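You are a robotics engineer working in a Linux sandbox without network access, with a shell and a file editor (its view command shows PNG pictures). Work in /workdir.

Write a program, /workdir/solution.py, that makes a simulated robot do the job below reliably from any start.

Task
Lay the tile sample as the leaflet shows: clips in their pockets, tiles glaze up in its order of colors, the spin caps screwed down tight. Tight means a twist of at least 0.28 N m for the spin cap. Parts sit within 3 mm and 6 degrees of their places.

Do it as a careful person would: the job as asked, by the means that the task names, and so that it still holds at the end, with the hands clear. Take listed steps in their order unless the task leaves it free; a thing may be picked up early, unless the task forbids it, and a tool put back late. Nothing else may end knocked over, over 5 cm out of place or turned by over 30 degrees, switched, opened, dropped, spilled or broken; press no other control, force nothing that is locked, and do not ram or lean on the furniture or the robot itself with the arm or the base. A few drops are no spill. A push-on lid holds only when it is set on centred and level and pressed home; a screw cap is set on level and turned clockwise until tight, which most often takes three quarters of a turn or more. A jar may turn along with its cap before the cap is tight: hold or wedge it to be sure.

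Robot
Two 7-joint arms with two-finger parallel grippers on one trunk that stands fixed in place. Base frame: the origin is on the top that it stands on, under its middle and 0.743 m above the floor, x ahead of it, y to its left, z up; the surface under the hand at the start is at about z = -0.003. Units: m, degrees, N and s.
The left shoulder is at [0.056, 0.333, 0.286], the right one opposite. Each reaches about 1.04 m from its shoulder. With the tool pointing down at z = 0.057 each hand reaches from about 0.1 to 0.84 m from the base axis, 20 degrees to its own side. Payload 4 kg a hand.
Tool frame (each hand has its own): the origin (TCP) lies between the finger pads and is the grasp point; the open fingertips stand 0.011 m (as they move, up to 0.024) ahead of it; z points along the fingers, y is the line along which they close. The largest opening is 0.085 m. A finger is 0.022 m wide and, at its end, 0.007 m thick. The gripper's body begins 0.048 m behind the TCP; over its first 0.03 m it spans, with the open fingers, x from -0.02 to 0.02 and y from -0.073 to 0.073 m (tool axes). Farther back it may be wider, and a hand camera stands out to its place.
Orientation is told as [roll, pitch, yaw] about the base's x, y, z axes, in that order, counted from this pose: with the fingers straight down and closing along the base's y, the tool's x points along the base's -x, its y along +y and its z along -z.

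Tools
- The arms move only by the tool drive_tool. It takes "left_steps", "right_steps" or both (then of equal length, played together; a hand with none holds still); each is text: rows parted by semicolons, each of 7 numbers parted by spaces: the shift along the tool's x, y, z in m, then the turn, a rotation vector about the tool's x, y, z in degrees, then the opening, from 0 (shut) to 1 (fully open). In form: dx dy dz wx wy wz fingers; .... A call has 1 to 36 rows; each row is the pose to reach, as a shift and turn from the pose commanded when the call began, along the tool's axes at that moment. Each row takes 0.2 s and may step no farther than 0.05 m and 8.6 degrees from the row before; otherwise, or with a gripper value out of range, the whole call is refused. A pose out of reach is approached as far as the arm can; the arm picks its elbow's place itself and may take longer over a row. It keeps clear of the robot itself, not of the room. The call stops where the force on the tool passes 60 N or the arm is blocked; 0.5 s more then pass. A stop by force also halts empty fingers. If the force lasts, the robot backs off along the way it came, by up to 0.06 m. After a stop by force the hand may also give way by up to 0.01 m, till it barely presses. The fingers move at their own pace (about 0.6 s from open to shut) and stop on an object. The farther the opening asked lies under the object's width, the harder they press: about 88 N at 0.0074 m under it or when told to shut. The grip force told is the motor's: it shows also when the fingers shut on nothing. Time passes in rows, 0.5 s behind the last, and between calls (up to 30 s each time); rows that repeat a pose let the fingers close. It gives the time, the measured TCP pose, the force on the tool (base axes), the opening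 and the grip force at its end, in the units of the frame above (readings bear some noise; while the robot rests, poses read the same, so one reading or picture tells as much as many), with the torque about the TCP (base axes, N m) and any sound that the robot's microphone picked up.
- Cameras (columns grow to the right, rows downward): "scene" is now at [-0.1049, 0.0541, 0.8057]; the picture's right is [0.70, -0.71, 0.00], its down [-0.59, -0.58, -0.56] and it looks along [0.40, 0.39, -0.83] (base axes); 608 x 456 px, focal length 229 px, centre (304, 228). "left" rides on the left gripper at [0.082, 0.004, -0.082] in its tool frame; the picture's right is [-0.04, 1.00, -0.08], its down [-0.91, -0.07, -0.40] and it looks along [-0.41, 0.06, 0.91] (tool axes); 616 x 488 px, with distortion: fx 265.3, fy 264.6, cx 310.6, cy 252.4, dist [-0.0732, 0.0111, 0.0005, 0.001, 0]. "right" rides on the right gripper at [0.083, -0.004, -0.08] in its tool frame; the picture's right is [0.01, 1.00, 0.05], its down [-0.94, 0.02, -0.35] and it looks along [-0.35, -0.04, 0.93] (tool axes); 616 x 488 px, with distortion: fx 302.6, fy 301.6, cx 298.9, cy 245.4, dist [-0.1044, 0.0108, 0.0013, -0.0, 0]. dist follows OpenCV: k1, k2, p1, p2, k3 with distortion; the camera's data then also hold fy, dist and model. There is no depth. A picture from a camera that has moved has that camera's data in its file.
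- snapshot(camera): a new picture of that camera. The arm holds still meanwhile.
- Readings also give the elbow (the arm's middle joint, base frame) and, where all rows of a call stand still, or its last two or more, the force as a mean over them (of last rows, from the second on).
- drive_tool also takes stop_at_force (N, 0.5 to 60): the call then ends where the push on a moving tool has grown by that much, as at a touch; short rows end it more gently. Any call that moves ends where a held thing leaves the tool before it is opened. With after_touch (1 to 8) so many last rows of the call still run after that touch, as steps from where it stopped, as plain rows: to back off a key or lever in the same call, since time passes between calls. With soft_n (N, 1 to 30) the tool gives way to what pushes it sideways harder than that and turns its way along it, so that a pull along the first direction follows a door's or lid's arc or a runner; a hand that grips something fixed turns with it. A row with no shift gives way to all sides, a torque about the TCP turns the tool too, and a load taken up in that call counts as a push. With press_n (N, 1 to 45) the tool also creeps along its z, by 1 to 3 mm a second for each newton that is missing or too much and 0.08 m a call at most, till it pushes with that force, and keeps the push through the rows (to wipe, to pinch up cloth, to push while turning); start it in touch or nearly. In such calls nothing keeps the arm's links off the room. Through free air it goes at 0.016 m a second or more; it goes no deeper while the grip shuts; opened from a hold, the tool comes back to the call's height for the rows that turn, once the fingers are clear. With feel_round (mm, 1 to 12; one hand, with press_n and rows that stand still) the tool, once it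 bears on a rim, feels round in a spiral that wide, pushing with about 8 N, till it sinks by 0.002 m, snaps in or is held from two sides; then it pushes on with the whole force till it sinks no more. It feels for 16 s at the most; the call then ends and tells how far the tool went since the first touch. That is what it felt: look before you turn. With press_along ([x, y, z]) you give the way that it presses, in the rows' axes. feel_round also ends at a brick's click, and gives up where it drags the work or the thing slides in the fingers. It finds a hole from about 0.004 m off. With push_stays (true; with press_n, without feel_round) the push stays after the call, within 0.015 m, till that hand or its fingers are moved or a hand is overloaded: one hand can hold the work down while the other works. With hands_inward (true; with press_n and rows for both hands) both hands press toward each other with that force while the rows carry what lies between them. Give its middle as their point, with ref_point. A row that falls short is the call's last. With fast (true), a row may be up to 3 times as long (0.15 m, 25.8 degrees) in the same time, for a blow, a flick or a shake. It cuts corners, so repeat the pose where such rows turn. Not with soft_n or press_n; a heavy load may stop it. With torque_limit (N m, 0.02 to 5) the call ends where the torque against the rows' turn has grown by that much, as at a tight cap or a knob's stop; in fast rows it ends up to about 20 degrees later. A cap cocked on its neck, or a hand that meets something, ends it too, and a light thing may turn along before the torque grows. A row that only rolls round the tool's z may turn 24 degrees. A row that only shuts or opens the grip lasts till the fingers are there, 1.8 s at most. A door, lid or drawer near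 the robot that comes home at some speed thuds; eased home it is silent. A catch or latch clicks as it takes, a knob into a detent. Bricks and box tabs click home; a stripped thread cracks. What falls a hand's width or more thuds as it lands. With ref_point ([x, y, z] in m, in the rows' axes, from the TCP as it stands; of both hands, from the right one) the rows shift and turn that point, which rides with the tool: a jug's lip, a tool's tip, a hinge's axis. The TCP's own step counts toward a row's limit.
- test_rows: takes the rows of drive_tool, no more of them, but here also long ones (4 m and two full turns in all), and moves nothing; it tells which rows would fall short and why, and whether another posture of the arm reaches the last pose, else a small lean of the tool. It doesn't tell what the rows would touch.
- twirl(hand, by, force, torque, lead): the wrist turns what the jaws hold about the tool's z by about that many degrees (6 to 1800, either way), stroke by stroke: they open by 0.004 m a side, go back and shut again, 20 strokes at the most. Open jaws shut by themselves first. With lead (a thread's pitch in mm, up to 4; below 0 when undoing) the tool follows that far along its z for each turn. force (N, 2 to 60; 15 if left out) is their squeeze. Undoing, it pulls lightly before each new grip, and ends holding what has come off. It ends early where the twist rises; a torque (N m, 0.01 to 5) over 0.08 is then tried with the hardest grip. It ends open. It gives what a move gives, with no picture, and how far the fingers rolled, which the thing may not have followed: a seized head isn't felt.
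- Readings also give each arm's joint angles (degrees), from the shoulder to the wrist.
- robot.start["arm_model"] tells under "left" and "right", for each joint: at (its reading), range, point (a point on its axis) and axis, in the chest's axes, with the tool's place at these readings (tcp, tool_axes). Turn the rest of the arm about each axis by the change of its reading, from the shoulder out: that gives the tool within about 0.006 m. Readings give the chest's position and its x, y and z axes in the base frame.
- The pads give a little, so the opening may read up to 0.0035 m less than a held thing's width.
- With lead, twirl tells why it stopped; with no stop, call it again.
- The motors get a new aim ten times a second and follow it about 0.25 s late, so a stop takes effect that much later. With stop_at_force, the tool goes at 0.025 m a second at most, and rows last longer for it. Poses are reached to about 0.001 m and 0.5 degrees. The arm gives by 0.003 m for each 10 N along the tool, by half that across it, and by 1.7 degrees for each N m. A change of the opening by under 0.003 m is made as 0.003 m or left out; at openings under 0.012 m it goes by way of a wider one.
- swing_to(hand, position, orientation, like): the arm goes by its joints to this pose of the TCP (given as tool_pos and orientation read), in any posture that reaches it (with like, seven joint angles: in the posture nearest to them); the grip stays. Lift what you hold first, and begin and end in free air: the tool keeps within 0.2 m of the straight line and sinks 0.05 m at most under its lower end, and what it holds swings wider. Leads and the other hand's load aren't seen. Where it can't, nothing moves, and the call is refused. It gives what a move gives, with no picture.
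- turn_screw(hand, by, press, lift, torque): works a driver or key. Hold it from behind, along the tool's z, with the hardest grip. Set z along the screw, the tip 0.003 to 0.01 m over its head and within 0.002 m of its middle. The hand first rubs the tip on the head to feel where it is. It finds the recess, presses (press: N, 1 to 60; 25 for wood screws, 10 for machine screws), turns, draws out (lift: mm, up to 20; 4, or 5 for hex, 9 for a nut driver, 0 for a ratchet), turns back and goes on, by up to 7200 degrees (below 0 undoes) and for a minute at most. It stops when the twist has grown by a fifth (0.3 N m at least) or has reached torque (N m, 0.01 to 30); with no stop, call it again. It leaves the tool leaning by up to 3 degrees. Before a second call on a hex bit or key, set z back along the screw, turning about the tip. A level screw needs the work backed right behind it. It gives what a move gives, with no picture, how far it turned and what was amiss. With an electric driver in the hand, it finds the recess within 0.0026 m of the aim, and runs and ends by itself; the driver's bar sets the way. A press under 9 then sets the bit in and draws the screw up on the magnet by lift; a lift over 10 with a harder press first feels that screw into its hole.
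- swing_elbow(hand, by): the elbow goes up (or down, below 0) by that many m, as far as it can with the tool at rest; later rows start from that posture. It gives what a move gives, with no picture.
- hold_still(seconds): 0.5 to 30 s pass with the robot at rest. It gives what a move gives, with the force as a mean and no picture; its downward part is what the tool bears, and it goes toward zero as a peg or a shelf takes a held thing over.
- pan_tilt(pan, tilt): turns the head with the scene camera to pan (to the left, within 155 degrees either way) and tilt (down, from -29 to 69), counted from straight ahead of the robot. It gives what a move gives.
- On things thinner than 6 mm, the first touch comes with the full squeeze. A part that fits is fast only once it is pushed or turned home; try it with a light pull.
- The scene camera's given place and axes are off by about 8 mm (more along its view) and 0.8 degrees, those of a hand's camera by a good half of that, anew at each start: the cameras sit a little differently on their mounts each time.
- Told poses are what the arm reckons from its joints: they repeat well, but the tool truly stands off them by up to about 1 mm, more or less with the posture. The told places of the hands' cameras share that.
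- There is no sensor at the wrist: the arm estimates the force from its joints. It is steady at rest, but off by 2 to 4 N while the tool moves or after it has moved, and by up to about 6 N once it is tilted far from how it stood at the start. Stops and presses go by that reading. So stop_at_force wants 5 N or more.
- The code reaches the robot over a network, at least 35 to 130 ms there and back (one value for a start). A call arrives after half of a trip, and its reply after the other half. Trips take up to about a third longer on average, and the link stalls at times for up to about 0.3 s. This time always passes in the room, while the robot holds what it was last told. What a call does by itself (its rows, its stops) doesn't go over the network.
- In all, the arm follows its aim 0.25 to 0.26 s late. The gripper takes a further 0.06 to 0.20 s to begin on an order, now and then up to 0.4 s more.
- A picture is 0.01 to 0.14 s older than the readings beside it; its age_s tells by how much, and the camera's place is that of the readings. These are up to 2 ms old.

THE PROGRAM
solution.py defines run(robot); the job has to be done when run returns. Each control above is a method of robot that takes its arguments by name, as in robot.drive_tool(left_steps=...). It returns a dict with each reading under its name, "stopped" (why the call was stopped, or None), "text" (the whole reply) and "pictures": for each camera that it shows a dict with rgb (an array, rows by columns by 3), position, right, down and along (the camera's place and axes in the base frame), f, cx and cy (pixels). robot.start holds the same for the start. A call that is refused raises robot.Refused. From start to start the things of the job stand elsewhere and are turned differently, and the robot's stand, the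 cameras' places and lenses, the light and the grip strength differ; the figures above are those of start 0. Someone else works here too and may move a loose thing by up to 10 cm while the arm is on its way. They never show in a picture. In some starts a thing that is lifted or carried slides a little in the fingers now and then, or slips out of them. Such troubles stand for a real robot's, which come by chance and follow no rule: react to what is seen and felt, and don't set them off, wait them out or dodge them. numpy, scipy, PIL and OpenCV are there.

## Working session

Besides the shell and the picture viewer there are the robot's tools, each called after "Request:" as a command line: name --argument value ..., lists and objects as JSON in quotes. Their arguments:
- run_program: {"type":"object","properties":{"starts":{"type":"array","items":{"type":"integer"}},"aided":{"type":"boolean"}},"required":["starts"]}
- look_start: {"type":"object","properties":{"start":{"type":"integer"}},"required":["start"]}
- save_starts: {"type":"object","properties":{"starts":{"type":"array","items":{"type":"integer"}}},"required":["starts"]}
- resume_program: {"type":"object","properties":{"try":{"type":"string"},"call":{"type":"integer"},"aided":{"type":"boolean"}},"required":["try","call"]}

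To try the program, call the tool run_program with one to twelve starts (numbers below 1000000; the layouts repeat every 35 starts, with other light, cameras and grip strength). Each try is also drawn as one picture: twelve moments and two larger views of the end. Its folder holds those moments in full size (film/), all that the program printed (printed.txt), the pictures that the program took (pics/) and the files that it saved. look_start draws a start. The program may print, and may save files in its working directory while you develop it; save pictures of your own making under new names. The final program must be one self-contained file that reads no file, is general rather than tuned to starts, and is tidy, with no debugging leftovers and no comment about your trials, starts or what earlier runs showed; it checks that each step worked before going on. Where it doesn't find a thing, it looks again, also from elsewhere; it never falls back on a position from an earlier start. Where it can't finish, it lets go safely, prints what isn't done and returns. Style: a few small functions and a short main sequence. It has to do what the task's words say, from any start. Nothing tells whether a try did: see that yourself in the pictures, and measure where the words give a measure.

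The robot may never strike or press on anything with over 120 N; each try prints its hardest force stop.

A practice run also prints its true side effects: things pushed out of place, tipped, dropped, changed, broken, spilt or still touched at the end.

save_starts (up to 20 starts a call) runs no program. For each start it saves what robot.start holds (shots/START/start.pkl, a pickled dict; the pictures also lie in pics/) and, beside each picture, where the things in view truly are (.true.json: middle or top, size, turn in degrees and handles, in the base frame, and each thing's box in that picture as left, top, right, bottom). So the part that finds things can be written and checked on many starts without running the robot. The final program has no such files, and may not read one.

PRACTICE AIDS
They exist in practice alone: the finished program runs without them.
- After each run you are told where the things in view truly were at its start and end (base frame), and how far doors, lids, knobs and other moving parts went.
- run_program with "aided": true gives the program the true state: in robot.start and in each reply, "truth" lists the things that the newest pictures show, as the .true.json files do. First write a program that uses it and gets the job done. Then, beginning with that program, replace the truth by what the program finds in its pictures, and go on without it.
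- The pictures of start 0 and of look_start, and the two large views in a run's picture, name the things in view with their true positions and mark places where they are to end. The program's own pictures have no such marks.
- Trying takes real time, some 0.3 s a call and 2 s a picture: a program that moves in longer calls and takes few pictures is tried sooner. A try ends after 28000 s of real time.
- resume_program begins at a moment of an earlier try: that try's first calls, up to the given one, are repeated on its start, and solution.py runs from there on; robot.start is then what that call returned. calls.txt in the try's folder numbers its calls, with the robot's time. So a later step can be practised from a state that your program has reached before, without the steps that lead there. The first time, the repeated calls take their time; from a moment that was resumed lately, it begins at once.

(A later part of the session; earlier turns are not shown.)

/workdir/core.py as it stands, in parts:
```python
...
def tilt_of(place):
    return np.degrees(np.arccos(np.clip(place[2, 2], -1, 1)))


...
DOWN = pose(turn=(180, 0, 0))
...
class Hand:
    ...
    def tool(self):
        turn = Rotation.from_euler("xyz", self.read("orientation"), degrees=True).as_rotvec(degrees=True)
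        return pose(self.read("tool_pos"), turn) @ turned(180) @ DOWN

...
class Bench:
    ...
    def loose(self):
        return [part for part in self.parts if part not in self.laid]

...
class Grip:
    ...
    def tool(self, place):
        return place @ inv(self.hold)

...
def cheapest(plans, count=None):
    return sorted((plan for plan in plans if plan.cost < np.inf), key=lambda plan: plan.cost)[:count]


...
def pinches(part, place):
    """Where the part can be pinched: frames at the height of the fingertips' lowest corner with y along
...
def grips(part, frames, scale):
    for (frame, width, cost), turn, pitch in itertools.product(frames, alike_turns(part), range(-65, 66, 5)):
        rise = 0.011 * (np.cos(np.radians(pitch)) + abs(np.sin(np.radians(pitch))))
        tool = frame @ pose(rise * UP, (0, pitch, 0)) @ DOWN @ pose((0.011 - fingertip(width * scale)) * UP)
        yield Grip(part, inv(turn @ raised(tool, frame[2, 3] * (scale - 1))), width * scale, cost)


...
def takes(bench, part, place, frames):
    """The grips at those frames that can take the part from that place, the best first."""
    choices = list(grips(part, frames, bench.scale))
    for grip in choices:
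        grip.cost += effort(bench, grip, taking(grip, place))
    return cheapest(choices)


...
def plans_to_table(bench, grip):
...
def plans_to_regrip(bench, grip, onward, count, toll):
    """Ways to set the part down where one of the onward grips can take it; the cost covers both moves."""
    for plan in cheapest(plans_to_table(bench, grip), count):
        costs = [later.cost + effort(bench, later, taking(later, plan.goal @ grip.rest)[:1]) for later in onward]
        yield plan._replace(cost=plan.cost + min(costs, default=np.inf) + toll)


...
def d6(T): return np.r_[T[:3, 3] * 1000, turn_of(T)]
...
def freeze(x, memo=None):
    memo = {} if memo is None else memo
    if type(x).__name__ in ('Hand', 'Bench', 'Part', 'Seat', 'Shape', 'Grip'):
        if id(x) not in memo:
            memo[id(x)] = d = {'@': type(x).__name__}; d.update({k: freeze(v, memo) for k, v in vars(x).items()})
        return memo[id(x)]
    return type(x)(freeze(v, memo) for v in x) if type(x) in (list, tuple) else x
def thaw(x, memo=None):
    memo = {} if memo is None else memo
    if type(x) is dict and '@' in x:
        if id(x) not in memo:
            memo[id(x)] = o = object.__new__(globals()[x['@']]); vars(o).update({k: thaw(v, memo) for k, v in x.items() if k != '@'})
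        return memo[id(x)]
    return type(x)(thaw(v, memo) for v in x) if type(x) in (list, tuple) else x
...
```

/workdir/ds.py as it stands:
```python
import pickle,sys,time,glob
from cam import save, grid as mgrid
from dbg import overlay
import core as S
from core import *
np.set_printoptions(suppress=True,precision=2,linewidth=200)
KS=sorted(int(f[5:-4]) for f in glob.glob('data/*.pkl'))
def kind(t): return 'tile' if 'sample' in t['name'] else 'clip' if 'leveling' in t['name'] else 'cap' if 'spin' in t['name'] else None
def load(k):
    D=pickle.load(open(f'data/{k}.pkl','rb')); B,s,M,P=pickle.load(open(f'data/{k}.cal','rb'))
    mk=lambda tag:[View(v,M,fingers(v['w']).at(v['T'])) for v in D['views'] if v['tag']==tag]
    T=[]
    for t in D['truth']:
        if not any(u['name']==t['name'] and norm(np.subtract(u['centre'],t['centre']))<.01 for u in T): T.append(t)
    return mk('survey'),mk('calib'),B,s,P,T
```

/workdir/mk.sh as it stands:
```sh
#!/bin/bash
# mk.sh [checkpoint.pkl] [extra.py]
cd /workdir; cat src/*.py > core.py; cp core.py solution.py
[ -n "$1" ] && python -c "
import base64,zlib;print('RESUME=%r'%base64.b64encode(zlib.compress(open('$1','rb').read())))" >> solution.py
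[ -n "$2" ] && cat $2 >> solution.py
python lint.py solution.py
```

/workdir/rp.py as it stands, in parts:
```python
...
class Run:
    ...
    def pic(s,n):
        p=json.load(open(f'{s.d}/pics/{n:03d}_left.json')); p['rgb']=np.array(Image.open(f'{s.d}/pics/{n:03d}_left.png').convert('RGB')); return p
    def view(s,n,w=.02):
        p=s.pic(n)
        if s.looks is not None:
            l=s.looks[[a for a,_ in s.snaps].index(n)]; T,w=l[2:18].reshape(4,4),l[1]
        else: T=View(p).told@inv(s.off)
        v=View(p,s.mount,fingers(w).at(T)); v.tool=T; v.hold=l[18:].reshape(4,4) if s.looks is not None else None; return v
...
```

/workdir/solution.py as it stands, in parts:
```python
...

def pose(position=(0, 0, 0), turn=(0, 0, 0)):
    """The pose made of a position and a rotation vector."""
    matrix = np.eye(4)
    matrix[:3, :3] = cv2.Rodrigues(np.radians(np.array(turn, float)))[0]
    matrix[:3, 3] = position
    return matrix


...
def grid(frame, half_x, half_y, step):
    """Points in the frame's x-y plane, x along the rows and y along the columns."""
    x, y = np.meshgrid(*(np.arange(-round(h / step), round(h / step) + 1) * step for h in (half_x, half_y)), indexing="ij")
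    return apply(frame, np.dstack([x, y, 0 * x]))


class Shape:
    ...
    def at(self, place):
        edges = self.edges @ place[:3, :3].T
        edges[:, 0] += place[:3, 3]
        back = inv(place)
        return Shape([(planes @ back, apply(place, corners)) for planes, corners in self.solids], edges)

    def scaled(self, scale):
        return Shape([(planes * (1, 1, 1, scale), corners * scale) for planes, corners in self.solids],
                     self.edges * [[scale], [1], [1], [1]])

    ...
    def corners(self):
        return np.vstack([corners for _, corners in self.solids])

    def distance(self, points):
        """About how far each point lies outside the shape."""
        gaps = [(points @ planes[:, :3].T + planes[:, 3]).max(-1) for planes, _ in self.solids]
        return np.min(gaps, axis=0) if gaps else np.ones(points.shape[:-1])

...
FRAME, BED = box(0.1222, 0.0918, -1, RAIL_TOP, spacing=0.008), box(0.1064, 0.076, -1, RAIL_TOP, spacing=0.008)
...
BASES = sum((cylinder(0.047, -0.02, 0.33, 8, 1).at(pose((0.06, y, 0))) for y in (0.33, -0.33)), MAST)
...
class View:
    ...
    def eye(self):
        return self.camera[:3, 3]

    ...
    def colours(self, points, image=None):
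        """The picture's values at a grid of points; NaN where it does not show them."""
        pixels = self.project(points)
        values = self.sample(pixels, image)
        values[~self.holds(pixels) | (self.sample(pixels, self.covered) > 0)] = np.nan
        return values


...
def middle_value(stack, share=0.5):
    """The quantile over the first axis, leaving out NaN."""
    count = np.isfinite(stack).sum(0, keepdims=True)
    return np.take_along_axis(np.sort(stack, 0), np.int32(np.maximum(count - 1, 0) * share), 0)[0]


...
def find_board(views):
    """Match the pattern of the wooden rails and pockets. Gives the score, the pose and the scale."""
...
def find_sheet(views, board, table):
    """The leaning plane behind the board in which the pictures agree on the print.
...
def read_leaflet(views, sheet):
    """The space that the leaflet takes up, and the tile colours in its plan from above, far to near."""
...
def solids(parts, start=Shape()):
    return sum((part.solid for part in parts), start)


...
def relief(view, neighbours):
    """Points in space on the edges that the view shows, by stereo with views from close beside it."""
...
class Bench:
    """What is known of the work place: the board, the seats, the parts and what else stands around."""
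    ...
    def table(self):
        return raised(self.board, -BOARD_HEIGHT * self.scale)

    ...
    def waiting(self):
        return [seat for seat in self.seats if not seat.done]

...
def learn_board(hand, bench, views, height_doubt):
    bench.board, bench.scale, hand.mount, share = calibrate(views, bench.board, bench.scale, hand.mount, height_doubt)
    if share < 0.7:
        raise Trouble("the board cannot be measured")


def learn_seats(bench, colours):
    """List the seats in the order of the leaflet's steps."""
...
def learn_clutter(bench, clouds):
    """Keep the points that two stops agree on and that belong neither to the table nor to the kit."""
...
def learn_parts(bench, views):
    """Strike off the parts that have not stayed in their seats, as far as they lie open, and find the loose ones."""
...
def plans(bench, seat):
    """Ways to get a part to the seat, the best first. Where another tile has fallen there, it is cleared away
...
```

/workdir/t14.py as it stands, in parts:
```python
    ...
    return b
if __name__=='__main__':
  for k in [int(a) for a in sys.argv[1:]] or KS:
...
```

Request:
run_program --starts '[1024,1025,1026,1027,1028,1029]'

```text
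start 1024: the program ran to its end; ended at 2009 s after 1328 calls; force stops 0; side effects: none; picture: runs/056_start1024/film.png
truly, at the start (base frame, m): green sample tile middle [0.276, 0.598, 0.005], turned -82.0 degrees; white sample tile middle [0.069, 0.55, 0.005], turned -138.0 degrees; orange sample tile middle [0.349, 0.597, 0.005], turned 94.0 degrees; blue sample tile middle [0.436, 0.618, 0.005], turned 93.0 degrees; leveling clip middle [0.274, 0.143, 0.023], turned 19.0 degrees; leveling clip middle [0.183, 0.476, 0.023], turned -56.0 degrees; leveling clip middle [0.218, 0.228, 0.023], turned 161.0 degrees; spin cap middle [0.047, 0.234, 0.013], turned 109.0 degrees; spin cap middle [0.412, 0.166, 0.013], turned -21.0 degrees; spin cap middle [0.182, 0.113, 0.013], turned -44.0 degrees; gooseneck spout middle [0.436, -0.042, 0.107], turned -179.0 degrees; soap pump middle [0.334, -0.076, 0.044], turned -159.0 degrees; blue valve cartridge middle [0.272, -0.098, 0.038], turned -89.0 degrees; tile leaflet middle [0.59, 0.36, 0.138], turned -89.0 degrees; red valve cartridge middle [0.212, -0.099, 0.038], turned -89.0 degrees; bonnet nut middle [0.262, -0.233, 0.007], turned -49.0 degrees
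truly, at the end (base frame, m): green sample tile middle [0.404, 0.358, 0.019], turned -89.0 degrees; white sample tile middle [0.349, 0.358, 0.019], turned -89.0 degrees; orange sample tile middle [0.295, 0.357, 0.019], turned 90.0 degrees; blue sample tile middle [0.239, 0.356, 0.019], turned 91.0 degrees; leveling clip middle [0.376, 0.399, 0.035], turned 88.0 degrees; leveling clip middle [0.266, 0.398, 0.035], turned -90.0 degrees; spin cap middle [0.266, 0.398, 0.038], turned -114.0 degrees; spin cap middle [0.376, 0.399, 0.038], turned 8.0 degrees; spin cap middle [0.322, 0.316, 0.038], turned 17.0 degrees; tile leaflet middle [0.59, 0.36, 0.138], turned -89.0 degrees; spout ring middle [0.233, -0.639, 0.009], turned -89.0 degrees; trim bell middle [0.323, -0.638, 0.016], turned -89.0 degrees; trim bell middle [0.413, -0.637, 0.016], turned -89.0 degrees
Looking again, as the clip is not where it was.
Looking again, as stopped in row 6 (left hand): the held thing left the tool; the commanded pose is now the measured one.
The tile sample is laid and the caps are tight.

start 1025: the program ran to its end; ended at 1915 s after 1371 calls; force stops 0; side effects: none; picture: runs/056_start1025/film.png
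truly, at the start (base frame, m): green sample tile middle [0.393, 0.268, -0.002], turned 97.0 degrees; white sample tile middle [0.46, 0.283, -0.002], turned -83.0 degrees; orange sample tile middle [0.3, 0.321, -0.002], turned 72.0 degrees; blue sample tile middle [0.112, 0.238, -0.002], turned -172.0 degrees; leveling clip middle [0.216, -0.067, 0.015], turned -172.0 degrees; leveling clip middle [0.321, -0.134, 0.015], turned -153.0 degrees; leveling clip middle [0.202, -0.155, 0.015], turned 27.0 degrees; spin cap middle [0.16, 0.082, 0.006], turned -157.0 degrees; spin cap middle [0.306, -0.223, 0.006], turned 24.0 degrees; spin cap middle [0.389, -0.186, 0.006], turned -118.0 degrees; gooseneck spout middle [0.506, -0.297, 0.101], turned -174.0 degrees; tile leaflet middle [0.621, 0.135, 0.12], turned -83.0 degrees; soap pump middle [0.408, -0.341, 0.038], turned -154.0 degrees; blue valve cartridge middle [0.348, -0.369, 0.032], turned -84.0 degrees; red valve cartridge middle [0.289, -0.376, 0.032], turned -84.0 degrees
truly, at the end (base frame, m): green sample tile middle [0.429, 0.097, 0.012], turned 96.0 degrees; white sample tile middle [0.378, 0.093, 0.012], turned -83.0 degrees; orange sample tile middle [0.327, 0.087, 0.012], turned -84.0 degrees; blue sample tile middle [0.278, 0.081, 0.012], turned 97.0 degrees; leveling clip middle [0.399, 0.132, 0.027], turned 93.0 degrees; leveling clip middle [0.357, 0.052, 0.027], turned 93.0 degrees; leveling clip middle [0.299, 0.121, 0.027], turned 93.0 degrees; spin cap middle [0.399, 0.132, 0.029], turned -54.0 degrees; spin cap middle [0.357, 0.052, 0.029], turned 107.0 degrees; spin cap middle [0.299, 0.121, 0.029], turned -6.0 degrees; tile leaflet middle [0.621, 0.135, 0.12], turned -83.0 degrees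; bonnet nut middle [0.342, -0.5, 0.001], turned -114.0 degrees
Looking again, as the clip is not where it was.
Looking again, as stopped in row 5 (left hand): the held thing left the tool; the commanded pose is now the measured one.
The tile sample is laid and the caps are tight.

start 1026: the program ran to its end; ended at 1922 s after 1356 calls; force stops 0; side effects: none; picture: runs/056_start1026/film.png
truly, at the start (base frame, m): green sample tile middle [0.377, 0.579, -0.002], turned 103.0 degrees; white sample tile middle [0.466, 0.518, -0.002], turned -78.0 degrees; orange sample tile middle [0.288, 0.571, -0.002], turned -73.0 degrees; blue sample tile middle [0.162, 0.589, -0.002], turned -113.0 degrees; leveling clip middle [0.29, 0.191, 0.015], turned 47.0 degrees; leveling clip middle [0.521, 0.067, 0.015], turned 7.0 degrees; leveling clip middle [0.168, 0.311, 0.015], turned 5.0 degrees; spin cap middle [0.225, 0.164, 0.006], turned 28.0 degrees; spin cap middle [0.463, 0.225, 0.006], turned 128.0 degrees; spin cap middle [0.434, 0.077, 0.006], turned 16.0 degrees; gooseneck spout middle [0.473, -0.043, 0.101], turned 180.0 degrees; soap pump middle [0.371, -0.076, 0.039], turned -160.0 degrees; blue valve cartridge middle [0.308, -0.097, 0.033], turned -90.0 degrees; red valve cartridge middle [0.248, -0.097, 0.033], turned -90.0 degrees; bonnet nut middle [0.262, -0.154, 0.002], turned -60.0 degrees; tile leaflet middle [0.632, 0.357, 0.132], turned -90.0 degrees
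truly, at the end (base frame, m): green sample tile middle [0.438, 0.358, 0.012], turned 90.0 degrees; white sample tile middle [0.389, 0.358, 0.012], turned -89.0 degrees; orange sample tile middle [0.339, 0.358, 0.012], turned -91.0 degrees; blue sample tile middle [0.288, 0.357, 0.012], turned -90.0 degrees; leveling clip middle [0.413, 0.395, 0.026], turned 87.0 degrees; leveling clip middle [0.364, 0.321, 0.026], turned -93.0 degrees; leveling clip middle [0.314, 0.395, 0.026], turned 87.0 degrees; spin cap middle [0.364, 0.321, 0.028], turned 105.0 degrees; spin cap middle [0.413, 0.395, 0.028], turned -130.0 degrees; spin cap middle [0.314, 0.395, 0.028], turned 11.0 degrees; tile leaflet middle [0.632, 0.357, 0.132], turned -90.0 degrees; spout ring middle [0.263, -0.637, 0.003], turned -90.0 degrees; trim bell middle [0.353, -0.637, 0.01], turned -90.0 degrees
Looking again, as the white tile is not where it was.
Looking again, as stopped in row 5 (left hand): the held thing left the tool; the commanded pose is now the measured one.
The tile sample is laid and the caps are tight.

start 1027: the program ran to its end; ended at 2043 s after 1541 calls; force stops 0; side effects: none; picture: runs/056_start1027/film.png
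truly, at the start (base frame, m): green sample tile middle [0.29, 0.301, 0.004], turned -80.0 degrees; white sample tile middle [0.092, 0.189, 0.004], turned 11.0 degrees; orange sample tile middle [0.461, 0.259, 0.004], turned -96.0 degrees; blue sample tile middle [0.384, 0.254, 0.004], turned -98.0 degrees; leveling clip middle [0.117, -0.171, 0.022], turned -5.0 degrees; leveling clip middle [0.15, 0.001, 0.022], turned 7.0 degrees; leveling clip middle [0.143, 0.058, 0.022], turned -31.0 degrees; spin cap middle [0.433, -0.165, 0.012], turned -121.0 degrees; spin cap middle [0.223, -0.102, 0.012], turned -154.0 degrees; spin cap middle [0.406, -0.234, 0.012], turned -101.0 degrees; tile leaflet middle [0.605, 0.02, 0.136], turned -92.0 degrees; gooseneck spout middle [0.431, -0.375, 0.106], turned 178.0 degrees
truly, at the end (base frame, m): green sample tile middle [0.418, 0.027, 0.018], turned -92.0 degrees; white sample tile middle [0.364, 0.029, 0.018], turned -91.0 degrees; orange sample tile middle [0.31, 0.032, 0.018], turned -92.0 degrees; blue sample tile middle [0.256, 0.034, 0.018], turned -92.0 degrees; leveling clip middle [0.335, -0.01, 0.034], turned 85.0 degrees; leveling clip middle [0.392, 0.068, 0.034], turned -95.0 degrees; leveling clip middle [0.284, 0.072, 0.034], turned -95.0 degrees; spin cap middle [0.392, 0.068, 0.036], turned 144.0 degrees; spin cap middle [0.284, 0.072, 0.036], turned 98.0 degrees; spin cap middle [0.335, -0.01, 0.036], turned 113.0 degrees; tile leaflet middle [0.605, 0.02, 0.136], turned -92.0 degrees; bonnet nut middle [0.184, -0.49, 0.007], turned -105.0 degrees; gooseneck spout middle [0.431, -0.375, 0.106], turned 178.0 degrees; red valve cartridge middle [0.204, -0.42, 0.038], turned -92.0 degrees; soap pump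 middle [0.327, -0.404, 0.044], turned -162.0 degrees; blue valve cartridge middle [0.264, -0.422, 0.038], turned -92.0 degrees
Looking again, as stopped in row 21 (left hand): the held thing left the tool; the commanded pose is now the measured one.
Looking again, as stopped in row 12 (left hand): the held thing left the tool; the commanded pose is now the measured one.
Looking again, as there is no way to fetch the part.
The tile sample is laid and the caps are tight.

start 1028: the program ran to its end; ended at 1700 s after 1232 calls; force stops 0; side effects: none; picture: runs/056_start1028/film.png
truly, at the start (base frame, m): green sample tile middle [0.227, 0.318, -0.003], turned -41.0 degrees; white sample tile middle [0.376, 0.24, -0.003], turned -98.0 degrees; orange sample tile middle [0.459, 0.23, -0.003], turned -103.0 degrees; blue sample tile middle [0.085, 0.116, -0.003], turned 139.0 degrees; leveling clip middle [0.425, -0.159, 0.015], turned 130.0 degrees; leveling clip middle [0.177, -0.023, 0.015], turned 163.0 degrees; leveling clip middle [0.138, -0.218, 0.015], turned 16.0 degrees; spin cap middle [0.183, -0.142, 0.005], turned 57.0 degrees; spin cap middle [0.3, -0.175, 0.005], turned 10.0 degrees; spin cap middle [0.109, -0.121, 0.005], turned 47.0 degrees; tile leaflet middle [0.595, -0.027, 0.131], turned -97.0 degrees; gooseneck spout middle [0.393, -0.382, 0.099], turned 174.0 degrees; soap pump middle [0.287, -0.404, 0.037], turned -166.0 degrees; blue valve cartridge middle [0.223, -0.418, 0.031], turned -96.0 degrees
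truly, at the end (base frame, m): green sample tile middle [0.406, 0.019, 0.011], turned -96.0 degrees; white sample tile middle [0.354, 0.025, 0.011], turned -96.0 degrees; orange sample tile middle [0.302, 0.031, 0.011], turned -98.0 degrees; blue sample tile middle [0.248, 0.037, 0.011], turned 84.0 degrees; leveling clip middle [0.323, -0.011, 0.027], turned 81.0 degrees; leveling clip middle [0.384, 0.062, 0.027], turned 81.0 degrees; leveling clip middle [0.278, 0.073, 0.027], turned -99.0 degrees; spin cap middle [0.384, 0.062, 0.029], turned -170.0 degrees; spin cap middle [0.323, -0.011, 0.029], turned 128.0 degrees; spin cap middle [0.278, 0.073, 0.029], turned -178.0 degrees; tile leaflet middle [0.595, -0.027, 0.131], turned -97.0 degrees; gooseneck spout middle [0.393, -0.382, 0.099], turned 174.0 degrees; bonnet nut middle [0.195, -0.557, 0.0], turned -47.0 degrees; soap pump middle [0.287, -0.404, 0.037], turned -166.0 degrees; blue valve cartridge middle [0.223, -0.418, 0.031], turned -96.0 degrees; red valve cartridge middle [0.164, -0.412, 0.031], turned -96.0 degrees
The tile sample is laid and the caps are tight.

start 1029: the program ran to its end; ended at 2208 s after 1487 calls; force stops 0; side effects: none; picture: runs/056_start1029/film.png
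truly, at the start (base frame, m): green sample tile middle [0.29, 0.457, 0.004], turned 77.0 degrees; white sample tile middle [0.155, 0.457, 0.004], turned 88.0 degrees; orange sample tile middle [0.519, 0.526, 0.004], turned 5.0 degrees; blue sample tile middle [0.392, 0.489, 0.004], turned -72.0 degrees; leveling clip middle [0.24, -0.02, 0.022], turned 89.0 degrees; leveling clip middle [0.219, 0.042, 0.022], turned -34.0 degrees; leveling clip middle [0.422, 0.1, 0.022], turned -163.0 degrees; spin cap middle [0.447, 0.047, 0.012], turned 61.0 degrees; spin cap middle [0.103, 0.236, 0.012], turned 136.0 degrees; spin cap middle [0.167, 0.055, 0.012], turned 51.0 degrees; gooseneck spout middle [0.449, -0.135, 0.106], turned 178.0 degrees; soap pump middle [0.345, -0.164, 0.044], turned -162.0 degrees; blue valve cartridge middle [0.282, -0.183, 0.038], turned -92.0 degrees; red valve cartridge middle [0.222, -0.181, 0.038], turned -92.0 degrees; tile leaflet middle [0.615, 0.247, 0.139], turned -91.0 degrees; bonnet nut middle [0.25, -0.271, 0.007], turned -63.0 degrees
truly, at the end (base frame, m): green sample tile middle [0.434, 0.268, 0.019], turned -92.0 degrees; white sample tile middle [0.379, 0.269, 0.019], turned -91.0 degrees; orange sample tile middle [0.324, 0.271, 0.019], turned -93.0 degrees; blue sample tile middle [0.27, 0.272, 0.019], turned 88.0 degrees; leveling clip middle [0.351, 0.229, 0.035], turned -94.0 degrees; leveling clip middle [0.408, 0.309, 0.035], turned -94.0 degrees; leveling clip middle [0.298, 0.312, 0.035], turned -95.0 degrees; spin cap middle [0.351, 0.229, 0.037], turned 122.0 degrees; spin cap middle [0.298, 0.312, 0.037], turned -116.0 degrees; spin cap middle [0.408, 0.309, 0.037], turned 163.0 degrees; tile leaflet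 middle [0.616, 0.246, 0.139], turned -91.0 degrees; spout ring middle [0.22, -0.722, 0.009], turned -92.0 degrees; trim bell middle [0.31, -0.724, 0.016], turned -92.0 degrees; trim bell middle [0.4, -0.727, 0.016], turned -92.0 degrees
Looking again, as stopped in row 7 (left hand): the held thing left the tool; the commanded pose is now the measured one.
Looking again, as stopped in row 14 (left hand): the held thing left the tool; the commanded pose is now the measured one.
Looking again, as stopped in row 15 (left hand): the held thing left the tool; the commanded pose is now the measured one.
The tile sample is laid and the caps are tight.
```

```bash
cd /workdir && cmp solution.py final_v40.py && cmp solution.py runs/056_start1029/solution.py && echo "same file as tried"; python lint.py solution.py; grep -n "open(\|pickle\|truth\|#D\|checkpoint" solution.py
```

```text
same file as tried
```

Request:
run_program --starts '[1030,1031,1032,1033,1034]'

```text
start 1030: the program ran to its end; ended at 4563 s after 2376 calls; force stops 0; side effects: none; picture: runs/057_start1030/film.png
truly, at the start (base frame, m): green sample tile middle [0.163, 0.45, 0.004], turned 85.0 degrees; white sample tile middle [0.296, 0.47, 0.004], turned 80.0 degrees; orange sample tile middle [0.474, 0.553, 0.004], turned -72.0 degrees; blue sample tile middle [0.415, 0.477, 0.004], turned -83.0 degrees; leveling clip middle [0.156, 0.315, 0.021], turned -178.0 degrees; leveling clip middle [0.241, -0.004, 0.021], turned 177.0 degrees; leveling clip middle [0.422, 0.125, 0.021], turned 166.0 degrees; spin cap middle [0.442, 0.022, 0.011], turned -28.0 degrees; spin cap middle [0.282, 0.144, 0.011], turned 25.0 degrees; spin cap middle [0.34, 0.058, 0.011],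 turned 123.0 degrees; gooseneck spout middle [0.473, -0.118, 0.106], turned 180.0 degrees; soap pump middle [0.37, -0.151, 0.044], turned -160.0 degrees; blue valve cartridge middle [0.308, -0.172, 0.038], turned -90.0 degrees; red valve cartridge middle [0.248, -0.171, 0.038], turned -90.0 degrees; tile leaflet middle [0.633, 0.282, 0.134], turned -90.0 degrees; bonnet nut middle [0.313, -0.304, 0.007], turned -67.0 degrees
truly, at the end (base frame, m): green sample tile middle [0.443, 0.283, 0.018], turned -90.0 degrees; white sample tile middle [0.39, 0.283, 0.018], turned -89.0 degrees; orange sample tile middle [0.337, 0.284, 0.018], turned 89.0 degrees; blue sample tile middle [0.286, 0.284, 0.018], turned 90.0 degrees; leveling clip middle [0.312, 0.322, 0.033], turned 89.0 degrees; leveling clip middle [0.364, 0.244, 0.033], turned 87.0 degrees; leveling clip middle [0.417, 0.322, 0.033], turned 87.0 degrees; spin cap middle [0.499, 0.103, 0.012], turned 25.0 degrees; spin cap middle [0.417, 0.322, 0.035], turned -141.0 degrees; spin cap middle [0.364, 0.244, 0.035], turned -54.0 degrees; tile leaflet middle [0.633, 0.282, 0.134], turned -90.0 degrees; spout ring middle [0.261, -0.711, 0.009], turned -90.0 degrees; trim bell middle [0.351, -0.712, 0.016], turned -90.0 degrees
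Looking again, as stopped in row 7 (left hand): the held thing left the tool; the commanded pose is now the measured one.
Looking again, as there is no way to fetch the part.
Looking again, as there is no way to fetch the part.
Looking again, as there is no way to fetch the part.
Looking again, as there is no way to fetch the part.
Looking again, as there is no way to fetch the part.
Looking again, as there is no way to fetch the part.
Looking again, as there is no way to fetch the part.
Looking again, as there is no way to fetch the part.
Looking again, as there is no way to fetch the part.
Looking again, as there is no way to fetch the part.
Looking again, as there is no way to fetch the part.
Looking again, as there is no way to fetch the part.
Looking again, as there is no way to fetch the part.
Looking again, as there is no way to fetch the part.
Looking again, as there is no way to fetch the part.
Looking again, as there is no way to fetch the part.
Looking again, as there is no way to fetch the part.
Looking again, as there is no way to fetch the part.
Looking again, as there is no way to fetch the part.
Looking again, as there is no way to fetch the part.
Looking again, as there is no way to fetch the part.
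Looking again, as there is no way to fetch the part.
Looking again, as there is no way to fetch the part.
Looking again, as there is no way to fetch the part.
Looking again, as there is no way to fetch the part.
Looking again, as there is no way to fetch the part.
Looking again, as there is no way to fetch the part.
Not in place: cap

start 1031: the program ran to its end; ended at 1686 s after 1274 calls; force stops 0; side effects: none; picture: runs/057_start1031/film.png
truly, at the start (base frame, m): green sample tile middle [0.5, 0.583, -0.001], turned -93.0 degrees; white sample tile middle [0.351, 0.562, -0.001], turned -101.0 degrees; orange sample tile middle [0.16, 0.588, -0.001], turned 75.0 degrees; blue sample tile middle [0.43, 0.584, -0.001], turned -91.0 degrees; leveling clip middle [0.206, 0.354, 0.017], turned 163.0 degrees; leveling clip middle [0.143, 0.297, 0.017], turned 139.0 degrees; leveling clip middle [0.193, 0.146, 0.017], turned -76.0 degrees; spin cap middle [0.457, 0.068, 0.007], turned -26.0 degrees; spin cap middle [0.385, 0.203, 0.007], turned -77.0 degrees; spin cap middle [0.162, 0.237, 0.007], turned -134.0 degrees; gooseneck spout middle [0.438, -0.062, 0.102], turned 175.0 degrees; soap pump middle [0.333, -0.086, 0.039], turned -165.0 degrees; blue valve cartridge middle [0.269, -0.102, 0.033], turned -95.0 degrees; red valve cartridge middle [0.209, -0.097, 0.033], turned -95.0 degrees; tile leaflet middle [0.63, 0.324, 0.131], turned -95.0 degrees; bonnet nut middle [0.233, -0.201, 0.002], turned -112.0 degrees
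truly, at the end (base frame, m): green sample tile middle [0.441, 0.34, 0.014], turned -95.0 degrees; white sample tile middle [0.389, 0.344, 0.014], turned -95.0 degrees; orange sample tile middle [0.336, 0.349, 0.014], turned 85.0 degrees; blue sample tile middle [0.284, 0.354, 0.014], turned -95.0 degrees; leveling clip middle [0.314, 0.39, 0.029], turned -98.0 degrees; leveling clip middle [0.418, 0.381, 0.029], turned 82.0 degrees; spin cap middle [0.359, 0.308, 0.031], turned -50.0 degrees; spin cap middle [0.418, 0.381, 0.031], turned 9.0 degrees; spin cap middle [0.314, 0.39, 0.031], turned -12.0 degrees; tile leaflet middle [0.63, 0.324, 0.131], turned -95.0 degrees; trim bell middle [0.268, -0.644, 0.01], turned -95.0 degrees; spout ring middle [0.179, -0.636, 0.005], turned -95.0 degrees; trim bell middle [0.358, -0.651, 0.01], turned -95.0 degrees
Looking again, as the blue tile is not where it was.
The tile sample is laid and the caps are tight.

start 1032: the program ran to its end; ended at 1894 s after 1363 calls; force stops 0; side effects: none; picture: runs/057_start1032/film.png
truly, at the start (base frame, m): green sample tile middle [0.397, 0.493, -0.005], turned 100.0 degrees; white sample tile middle [0.313, 0.444, -0.005], turned 93.0 degrees; orange sample tile middle [0.162, 0.524, -0.005], turned 147.0 degrees; blue sample tile middle [0.483, 0.48, -0.005], turned 94.0 degrees; leveling clip middle [0.127, 0.201, 0.013], turned 3.0 degrees; leveling clip middle [0.158, 0.34, 0.013], turned 62.0 degrees; leveling clip middle [0.459, 0.102, 0.013], turned 78.0 degrees; spin cap middle [0.178, 0.221, 0.003], turned 64.0 degrees; spin cap middle [0.38, 0.03, 0.003], turned 62.0 degrees; spin cap middle [0.32, 0.053, 0.003], turned -67.0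 degrees; gooseneck spout middle [0.466, -0.149, 0.098], turned 179.0 degrees; soap pump middle [0.363, -0.18, 0.035], turned -161.0 degrees; blue valve cartridge middle [0.3, -0.199, 0.029], turned -91.0 degrees; tile leaflet middle [0.635, 0.248, 0.133], turned -91.0 degrees; red valve cartridge middle [0.24, -0.198, 0.029], turned -91.0 degrees
truly, at the end (base frame, m): green sample tile middle [0.447, 0.252, 0.01], turned 89.0 degrees; white sample tile middle [0.393, 0.254, 0.01], turned -90.0 degrees; orange sample tile middle [0.339, 0.254, 0.01], turned -92.0 degrees; blue sample tile middle [0.285, 0.256, 0.01], turned -91.0 degrees; leveling clip middle [0.365, 0.214, 0.026], turned -94.0 degrees; leveling clip middle [0.313, 0.296, 0.026], turned -92.0 degrees; leveling clip middle [0.421, 0.293, 0.026], turned 86.0 degrees; spin cap middle [0.313, 0.296, 0.028], turned -106.0 degrees; spin cap middle [0.365, 0.214, 0.028], turned -148.0 degrees; spin cap middle [0.421, 0.293, 0.028], turned 141.0 degrees; tile leaflet middle [0.635, 0.248, 0.133], turned -91.0 degrees; spout ring middle [0.242, -0.738, 0.0], turned -91.0 degrees; trim bell middle [0.332, -0.74, 0.007], turned -91.0 degrees
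Looking again, as the green tile is not where it was.
The tile sample is laid and the caps are tight.

start 1033: the program ran to its end; ended at 2957 s after 2192 calls; force stops 0; side effects: none; picture: runs/057_start1033/film.png
truly, at the start (base frame, m): green sample tile middle [0.089, 0.218, 0.004], turned -25.0 degrees; white sample tile middle [0.384, 0.293, 0.004], turned -100.0 degrees; orange sample tile middle [0.294, 0.218, 0.004], turned -102.0 degrees; blue sample tile middle [0.473, 0.272, 0.004], turned -93.0 degrees; leveling clip middle [0.361, -0.099, 0.021], turned 12.0 degrees; leveling clip middle [0.243, -0.2, 0.021], turned -12.0 degrees; leveling clip middle [0.44, -0.095, 0.021], turned 109.0 degrees; spin cap middle [0.27, -0.324, 0.011], turned 26.0 degrees; spin cap middle [0.096, -0.148, 0.011], turned 63.0 degrees; spin cap middle [0.33, -0.176, 0.011], turned 78.0 degrees; gooseneck spout middle [0.461, -0.358, 0.107], turned 180.0 degrees; tile leaflet middle [0.623, 0.041, 0.137], turned -90.0 degrees; soap pump middle [0.358, -0.39, 0.044], turned -160.0 degrees; blue valve cartridge middle [0.296, -0.411, 0.038], turned -90.0 degrees; red valve cartridge middle [0.236, -0.411, 0.038], turned -90.0 degrees
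truly, at the end (base frame, m): green sample tile middle [0.43, 0.042, 0.018], turned -90.0 degrees; white sample tile middle [0.212, -0.194, 0.004], turned 80.0 degrees; orange sample tile middle [0.294, 0.218, 0.004], turned -102.0 degrees; blue sample tile middle [0.473, 0.272, 0.004], turned -93.0 degrees; leveling clip middle [0.305, 0.081, 0.032], turned -91.0 degrees; leveling clip middle [0.354, 0.006, 0.032], turned -90.0 degrees; leveling clip middle [0.402, 0.08, 0.033], turned 92.0 degrees; spin cap middle [0.27, -0.324, 0.011], turned 26.0 degrees; spin cap middle [0.096, -0.148, 0.011], turned 63.0 degrees; spin cap middle [0.33, -0.176, 0.011], turned 78.0 degrees; tile leaflet middle [0.623, 0.041, 0.137], turned -90.0 degrees; bonnet nut middle [0.289, -0.568, 0.007], turned -63.0 degrees; red valve cartridge middle [0.236, -0.411, 0.038], turned -90.0 degrees; blue valve cartridge middle [0.296, -0.411, 0.038], turned -90.0 degrees; soap pump middle [0.358, -0.39, 0.044], turned -160.0 degrees; gooseneck spout middle [0.461, -0.358, 0.107], turned 180.0 degrees
Looking again, as stopped in row 34 (left hand): the held thing left the tool; the commanded pose is now the measured one.
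Looking again, as there is no way to fetch the part.
Looking again, as there is no way to fetch the part.
Looking again, as there is no way to fetch the part.
Looking again, as there is no way to fetch the part.
Looking again, as there is no way to fetch the part.
Looking again, as there is no way to fetch the part.
Looking again, as there is no way to fetch the part.
Looking again, as there is no way to fetch the part.
Looking again, as there is no way to fetch the part.
Looking again, as there is no way to fetch the part.
Looking again, as there is no way to fetch the part.
Looking again, as there is no way to fetch the part.
Looking again, as there is no way to fetch the part.
Looking again, as there is no way to fetch the part.
Looking again, as there is no way to fetch the part.
Looking again, as there is no way to fetch the part.
Looking again, as there is no way to fetch the part.
Looking again, as there is no way to fetch the part.
Looking again, as there is no way to fetch the part.
Looking again, as there is no way to fetch the part.
Looking again, as there is no way to fetch the part.
Looking again, as there is no way to fetch the part.
Looking again, as there is no way to fetch the part.
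Looking again, as there is no way to fetch the part.
Looking again, as there is no way to fetch the part.
Looking again, as there is no way to fetch the part.
Looking again, as there is no way to fetch the part.
Not in place: white tile, orange tile, blue tile, cap, cap, cap

start 1034: the program ran to its end; ended at 2079 s after 2089 calls; force stops 0; side effects: none; picture: runs/057_start1034/film.png
truly, at the start (base frame, m): green sample tile middle [0.424, 0.39, 0.0], turned -74.0 degrees; white sample tile middle [0.332, 0.332, 0.0], turned -88.0 degrees; orange sample tile middle [0.244, 0.362, 0.0], turned 97.0 degrees; blue sample tile middle [0.1, 0.187, 0.0], turned -111.0 degrees; leveling clip middle [0.199, -0.012, 0.017], turned 115.0 degrees; leveling clip middle [0.091, -0.05, 0.017], turned -79.0 degrees; leveling clip middle [0.405, -0.155, 0.017], turned 147.0 degrees; spin cap middle [0.287, -0.102, 0.007], turned 18.0 degrees; spin cap middle [0.105, -0.148, 0.007], turned 165.0 degrees; spin cap middle [0.21, -0.076, 0.007], turned 110.0 degrees; tile leaflet middle [0.601, 0.071, 0.127], turned -84.0 degrees; gooseneck spout middle [0.466, -0.275, 0.103], turned -175.0 degrees; soap pump middle [0.366, -0.315, 0.04], turned -155.0 degrees; blue valve cartridge middle [0.306, -0.342, 0.034], turned -85.0 degrees; red valve cartridge middle [0.246, -0.346, 0.034], turned -85.0 degrees
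truly, at the end (base frame, m): green sample tile middle [0.4, 0.123, 0.013], turned -85.0 degrees; white sample tile middle [0.35, 0.119, 0.013], turned -85.0 degrees; orange sample tile middle [0.299, 0.114, 0.013], turned -87.0 degrees; blue sample tile middle [0.249, 0.111, 0.013], turned -85.0 degrees; leveling clip middle [0.372, 0.157, 0.028], turned 92.0 degrees; leveling clip middle [0.328, 0.079, 0.028], turned -88.0 degrees; leveling clip middle [0.272, 0.149, 0.028], turned 93.0 degrees; spin cap middle [0.372, 0.157, 0.03], turned -54.0 degrees; spin cap middle [0.328, 0.079, 0.03], turned 115.0 degrees; spin cap middle [0.272, 0.149, 0.03], turned 39.0 degrees; tile leaflet middle [0.601, 0.071, 0.127], turned -84.0 degrees; bonnet nut middle [0.318, -0.443, 0.003], turned -77.0 degrees
Looking again, as stopped in row 7 (left hand): the held thing left the tool; the commanded pose is now the measured one.
Looking again, as the clip has slipped.
Looking again, as stopped in row 7 (left hand): the held thing left the tool; the commanded pose is now the measured one.
The tile sample is laid and the caps are tight.
```

```bash
cd /workdir && ./mk.sh && cp final_v40.py solution.py && cat > rb.py <<'EOF'
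"rebuild the bench of a clean run from its pictures"
from rp import *
import types
OFF=Run('053_start1000').off
def rebuild(name):
    r=Run(name); r.off=OFF; f=f'/workdir/data/{name}.bench'
    if os.path.exists(f):
        r.mount,b=thaw(pickle.load(open(f,'rb'))); return r,b
    kinds=[]; prev=0
    S=r.snaps; stereo=[]; k=0
    while k+2<len(S) and norm(np.subtract(r.pic(S[k][0])['position'],r.pic(S[k+1][0])['position']))<.035:
        stereo.append((r.view(S[k][0],.085),[r.view(S[k+j][0],.085) for j in (1,2)])); k+=3
    views=[v for v,_ in stereo]; close=[r.view(n,.085) for n,_ in S[k:k+6]]
    b=Bench(); h=types.SimpleNamespace(mount=np.eye(4))
    _,b.board,b.scale=find_board(views); learn_board(h,b,views,.01)
    b.stand,colours=read_leaflet(views,find_sheet(views,b.board,b.table[2,3]))
    learn_board(h,b,views+close,.01); learn_seats(b,colours)
    around=grid(b.table,.15,.3,.005); m=middle_value([v.colours(around) for v in views])
    b.neutral=np.nanmedian(m[FRAME.scaled(b.scale).at(b.board).distance(around)>.01],0)
    learn_parts(b,views); b.extent=Delaunay(solids(b.parts,b.stand+BASES).corners()[:,:2])
    for v in itertools.chain(*(n for _,n in stereo)): v.camera=v.told@h.mount
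    learn_clutter(b,[relief(*s) for s in stereo]); r.mount=h.mount
    pickle.dump(freeze((h.mount,b)),open(f,'wb')); return r,b
def lay(b,count):
    for s in b.seats[:count]:
        s.part=next(p for p in b.loose if p.name==s.name); s.part.place=s.place; s.done=True
if __name__=='__main__':
    name,count=sys.argv[1],int(sys.argv[2])
    r,b=rebuild(name); lay(b,count)
    V=[r.view(n,.085) for n,_ in r.snaps[-36:-24]]
    learn_parts(b,V)
    print(name,round(b.scale,3),[(p.name,round(float(p.score),2),d6(p.place).round().tolist()) for p in b.loose])
    print('waiting',b.waiting[0].name,'plans',len(list(itertools.islice(plans(b,b.waiting[0]),50))))
    pickle.dump(freeze(b),open(f'/workdir/data/{name}.end','wb'))
EOF
(timeout 560 python rb.py 057_start1030 9 > a.txt 2>&1 &) ; timeout 560 python rb.py 057_start1033 4 > b.txt 2>&1; sleep 15; cat a.txt b.txt | cut -c1-700
```

```text
057_start1030 0.975 [('cap', 0.81, [500.0, 103.0, 25.0, -176.0, -37.0, 1.0])]
waiting cap plans 0
057_start1033 0.928 [('orange tile', 1.0, [294.0, 217.0, -1.0, -0.0, 0.0, 78.0]), ('blue tile', 1.0, [473.0, 272.0, -1.0, -0.0, 0.0, 87.0]), ('upturned tile', 0.84, [212.0, -194.0, -1.0, -0.0, 0.0, 80.0]), ('white tile', 0.58, [650.0, -497.0, -1.0, -0.0, -0.0, -1.0]), ('cap', 0.98, [270.0, -325.0, -1.0, 0.0, 0.0, 1.0]), ('cap', 0.96, [330.0, -177.0, -1.0, 0.0, 0.0, 43.0]), ('cap', 0.95, [96.0, -148.0, -1.0, 0.0, -0.0, -5.0])]
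waiting white tile plans 0
```

```bash
cd /workdir && cat > t62.py <<'EOF'
from rp import *
b=thaw(pickle.load(open('data/057_start1030.end','rb'))); p=b.loose[0]; seat=b.waiting[0]
ch=takes(b,p,p.place,pinches(p,p.place)); print(len(ch))
for g in dict.fromkeys(ch[:3]+list({g.width:g for g in ch[::-1]}.values())):
    T=cheapest(plans_to_table(b,g)); 
    righting=[l for l in grips(p,pinches(p,g.rest),b.scale) if tilt_of(l.tool(g.rest)@DOWN)<46 and tilt_of(l.rest)<45]
    print(round(g.width,4),round(g.cost,1),'lean',round(tilt_of(g.hold@DOWN)),'stoop',round(tilt_of(g.stoop)),'rest',round(tilt_of(g.rest)),'table',len(T),'righting',len(righting),'regrip',len(cheapest(plans_to_regrip(b,g,righting,10,4))))
EOF
timeout 550 python t62.py
```

```text
168
0.039 8.4 lean 165 stoop 108 rest 108 table 0 righting 24 regrip 0
0.039 8.4 lean 165 stoop 108 rest 108 table 0 righting 24 regrip 0
0.039 8.4 lean 165 stoop 108 rest 108 table 0 righting 24 regrip 0
```

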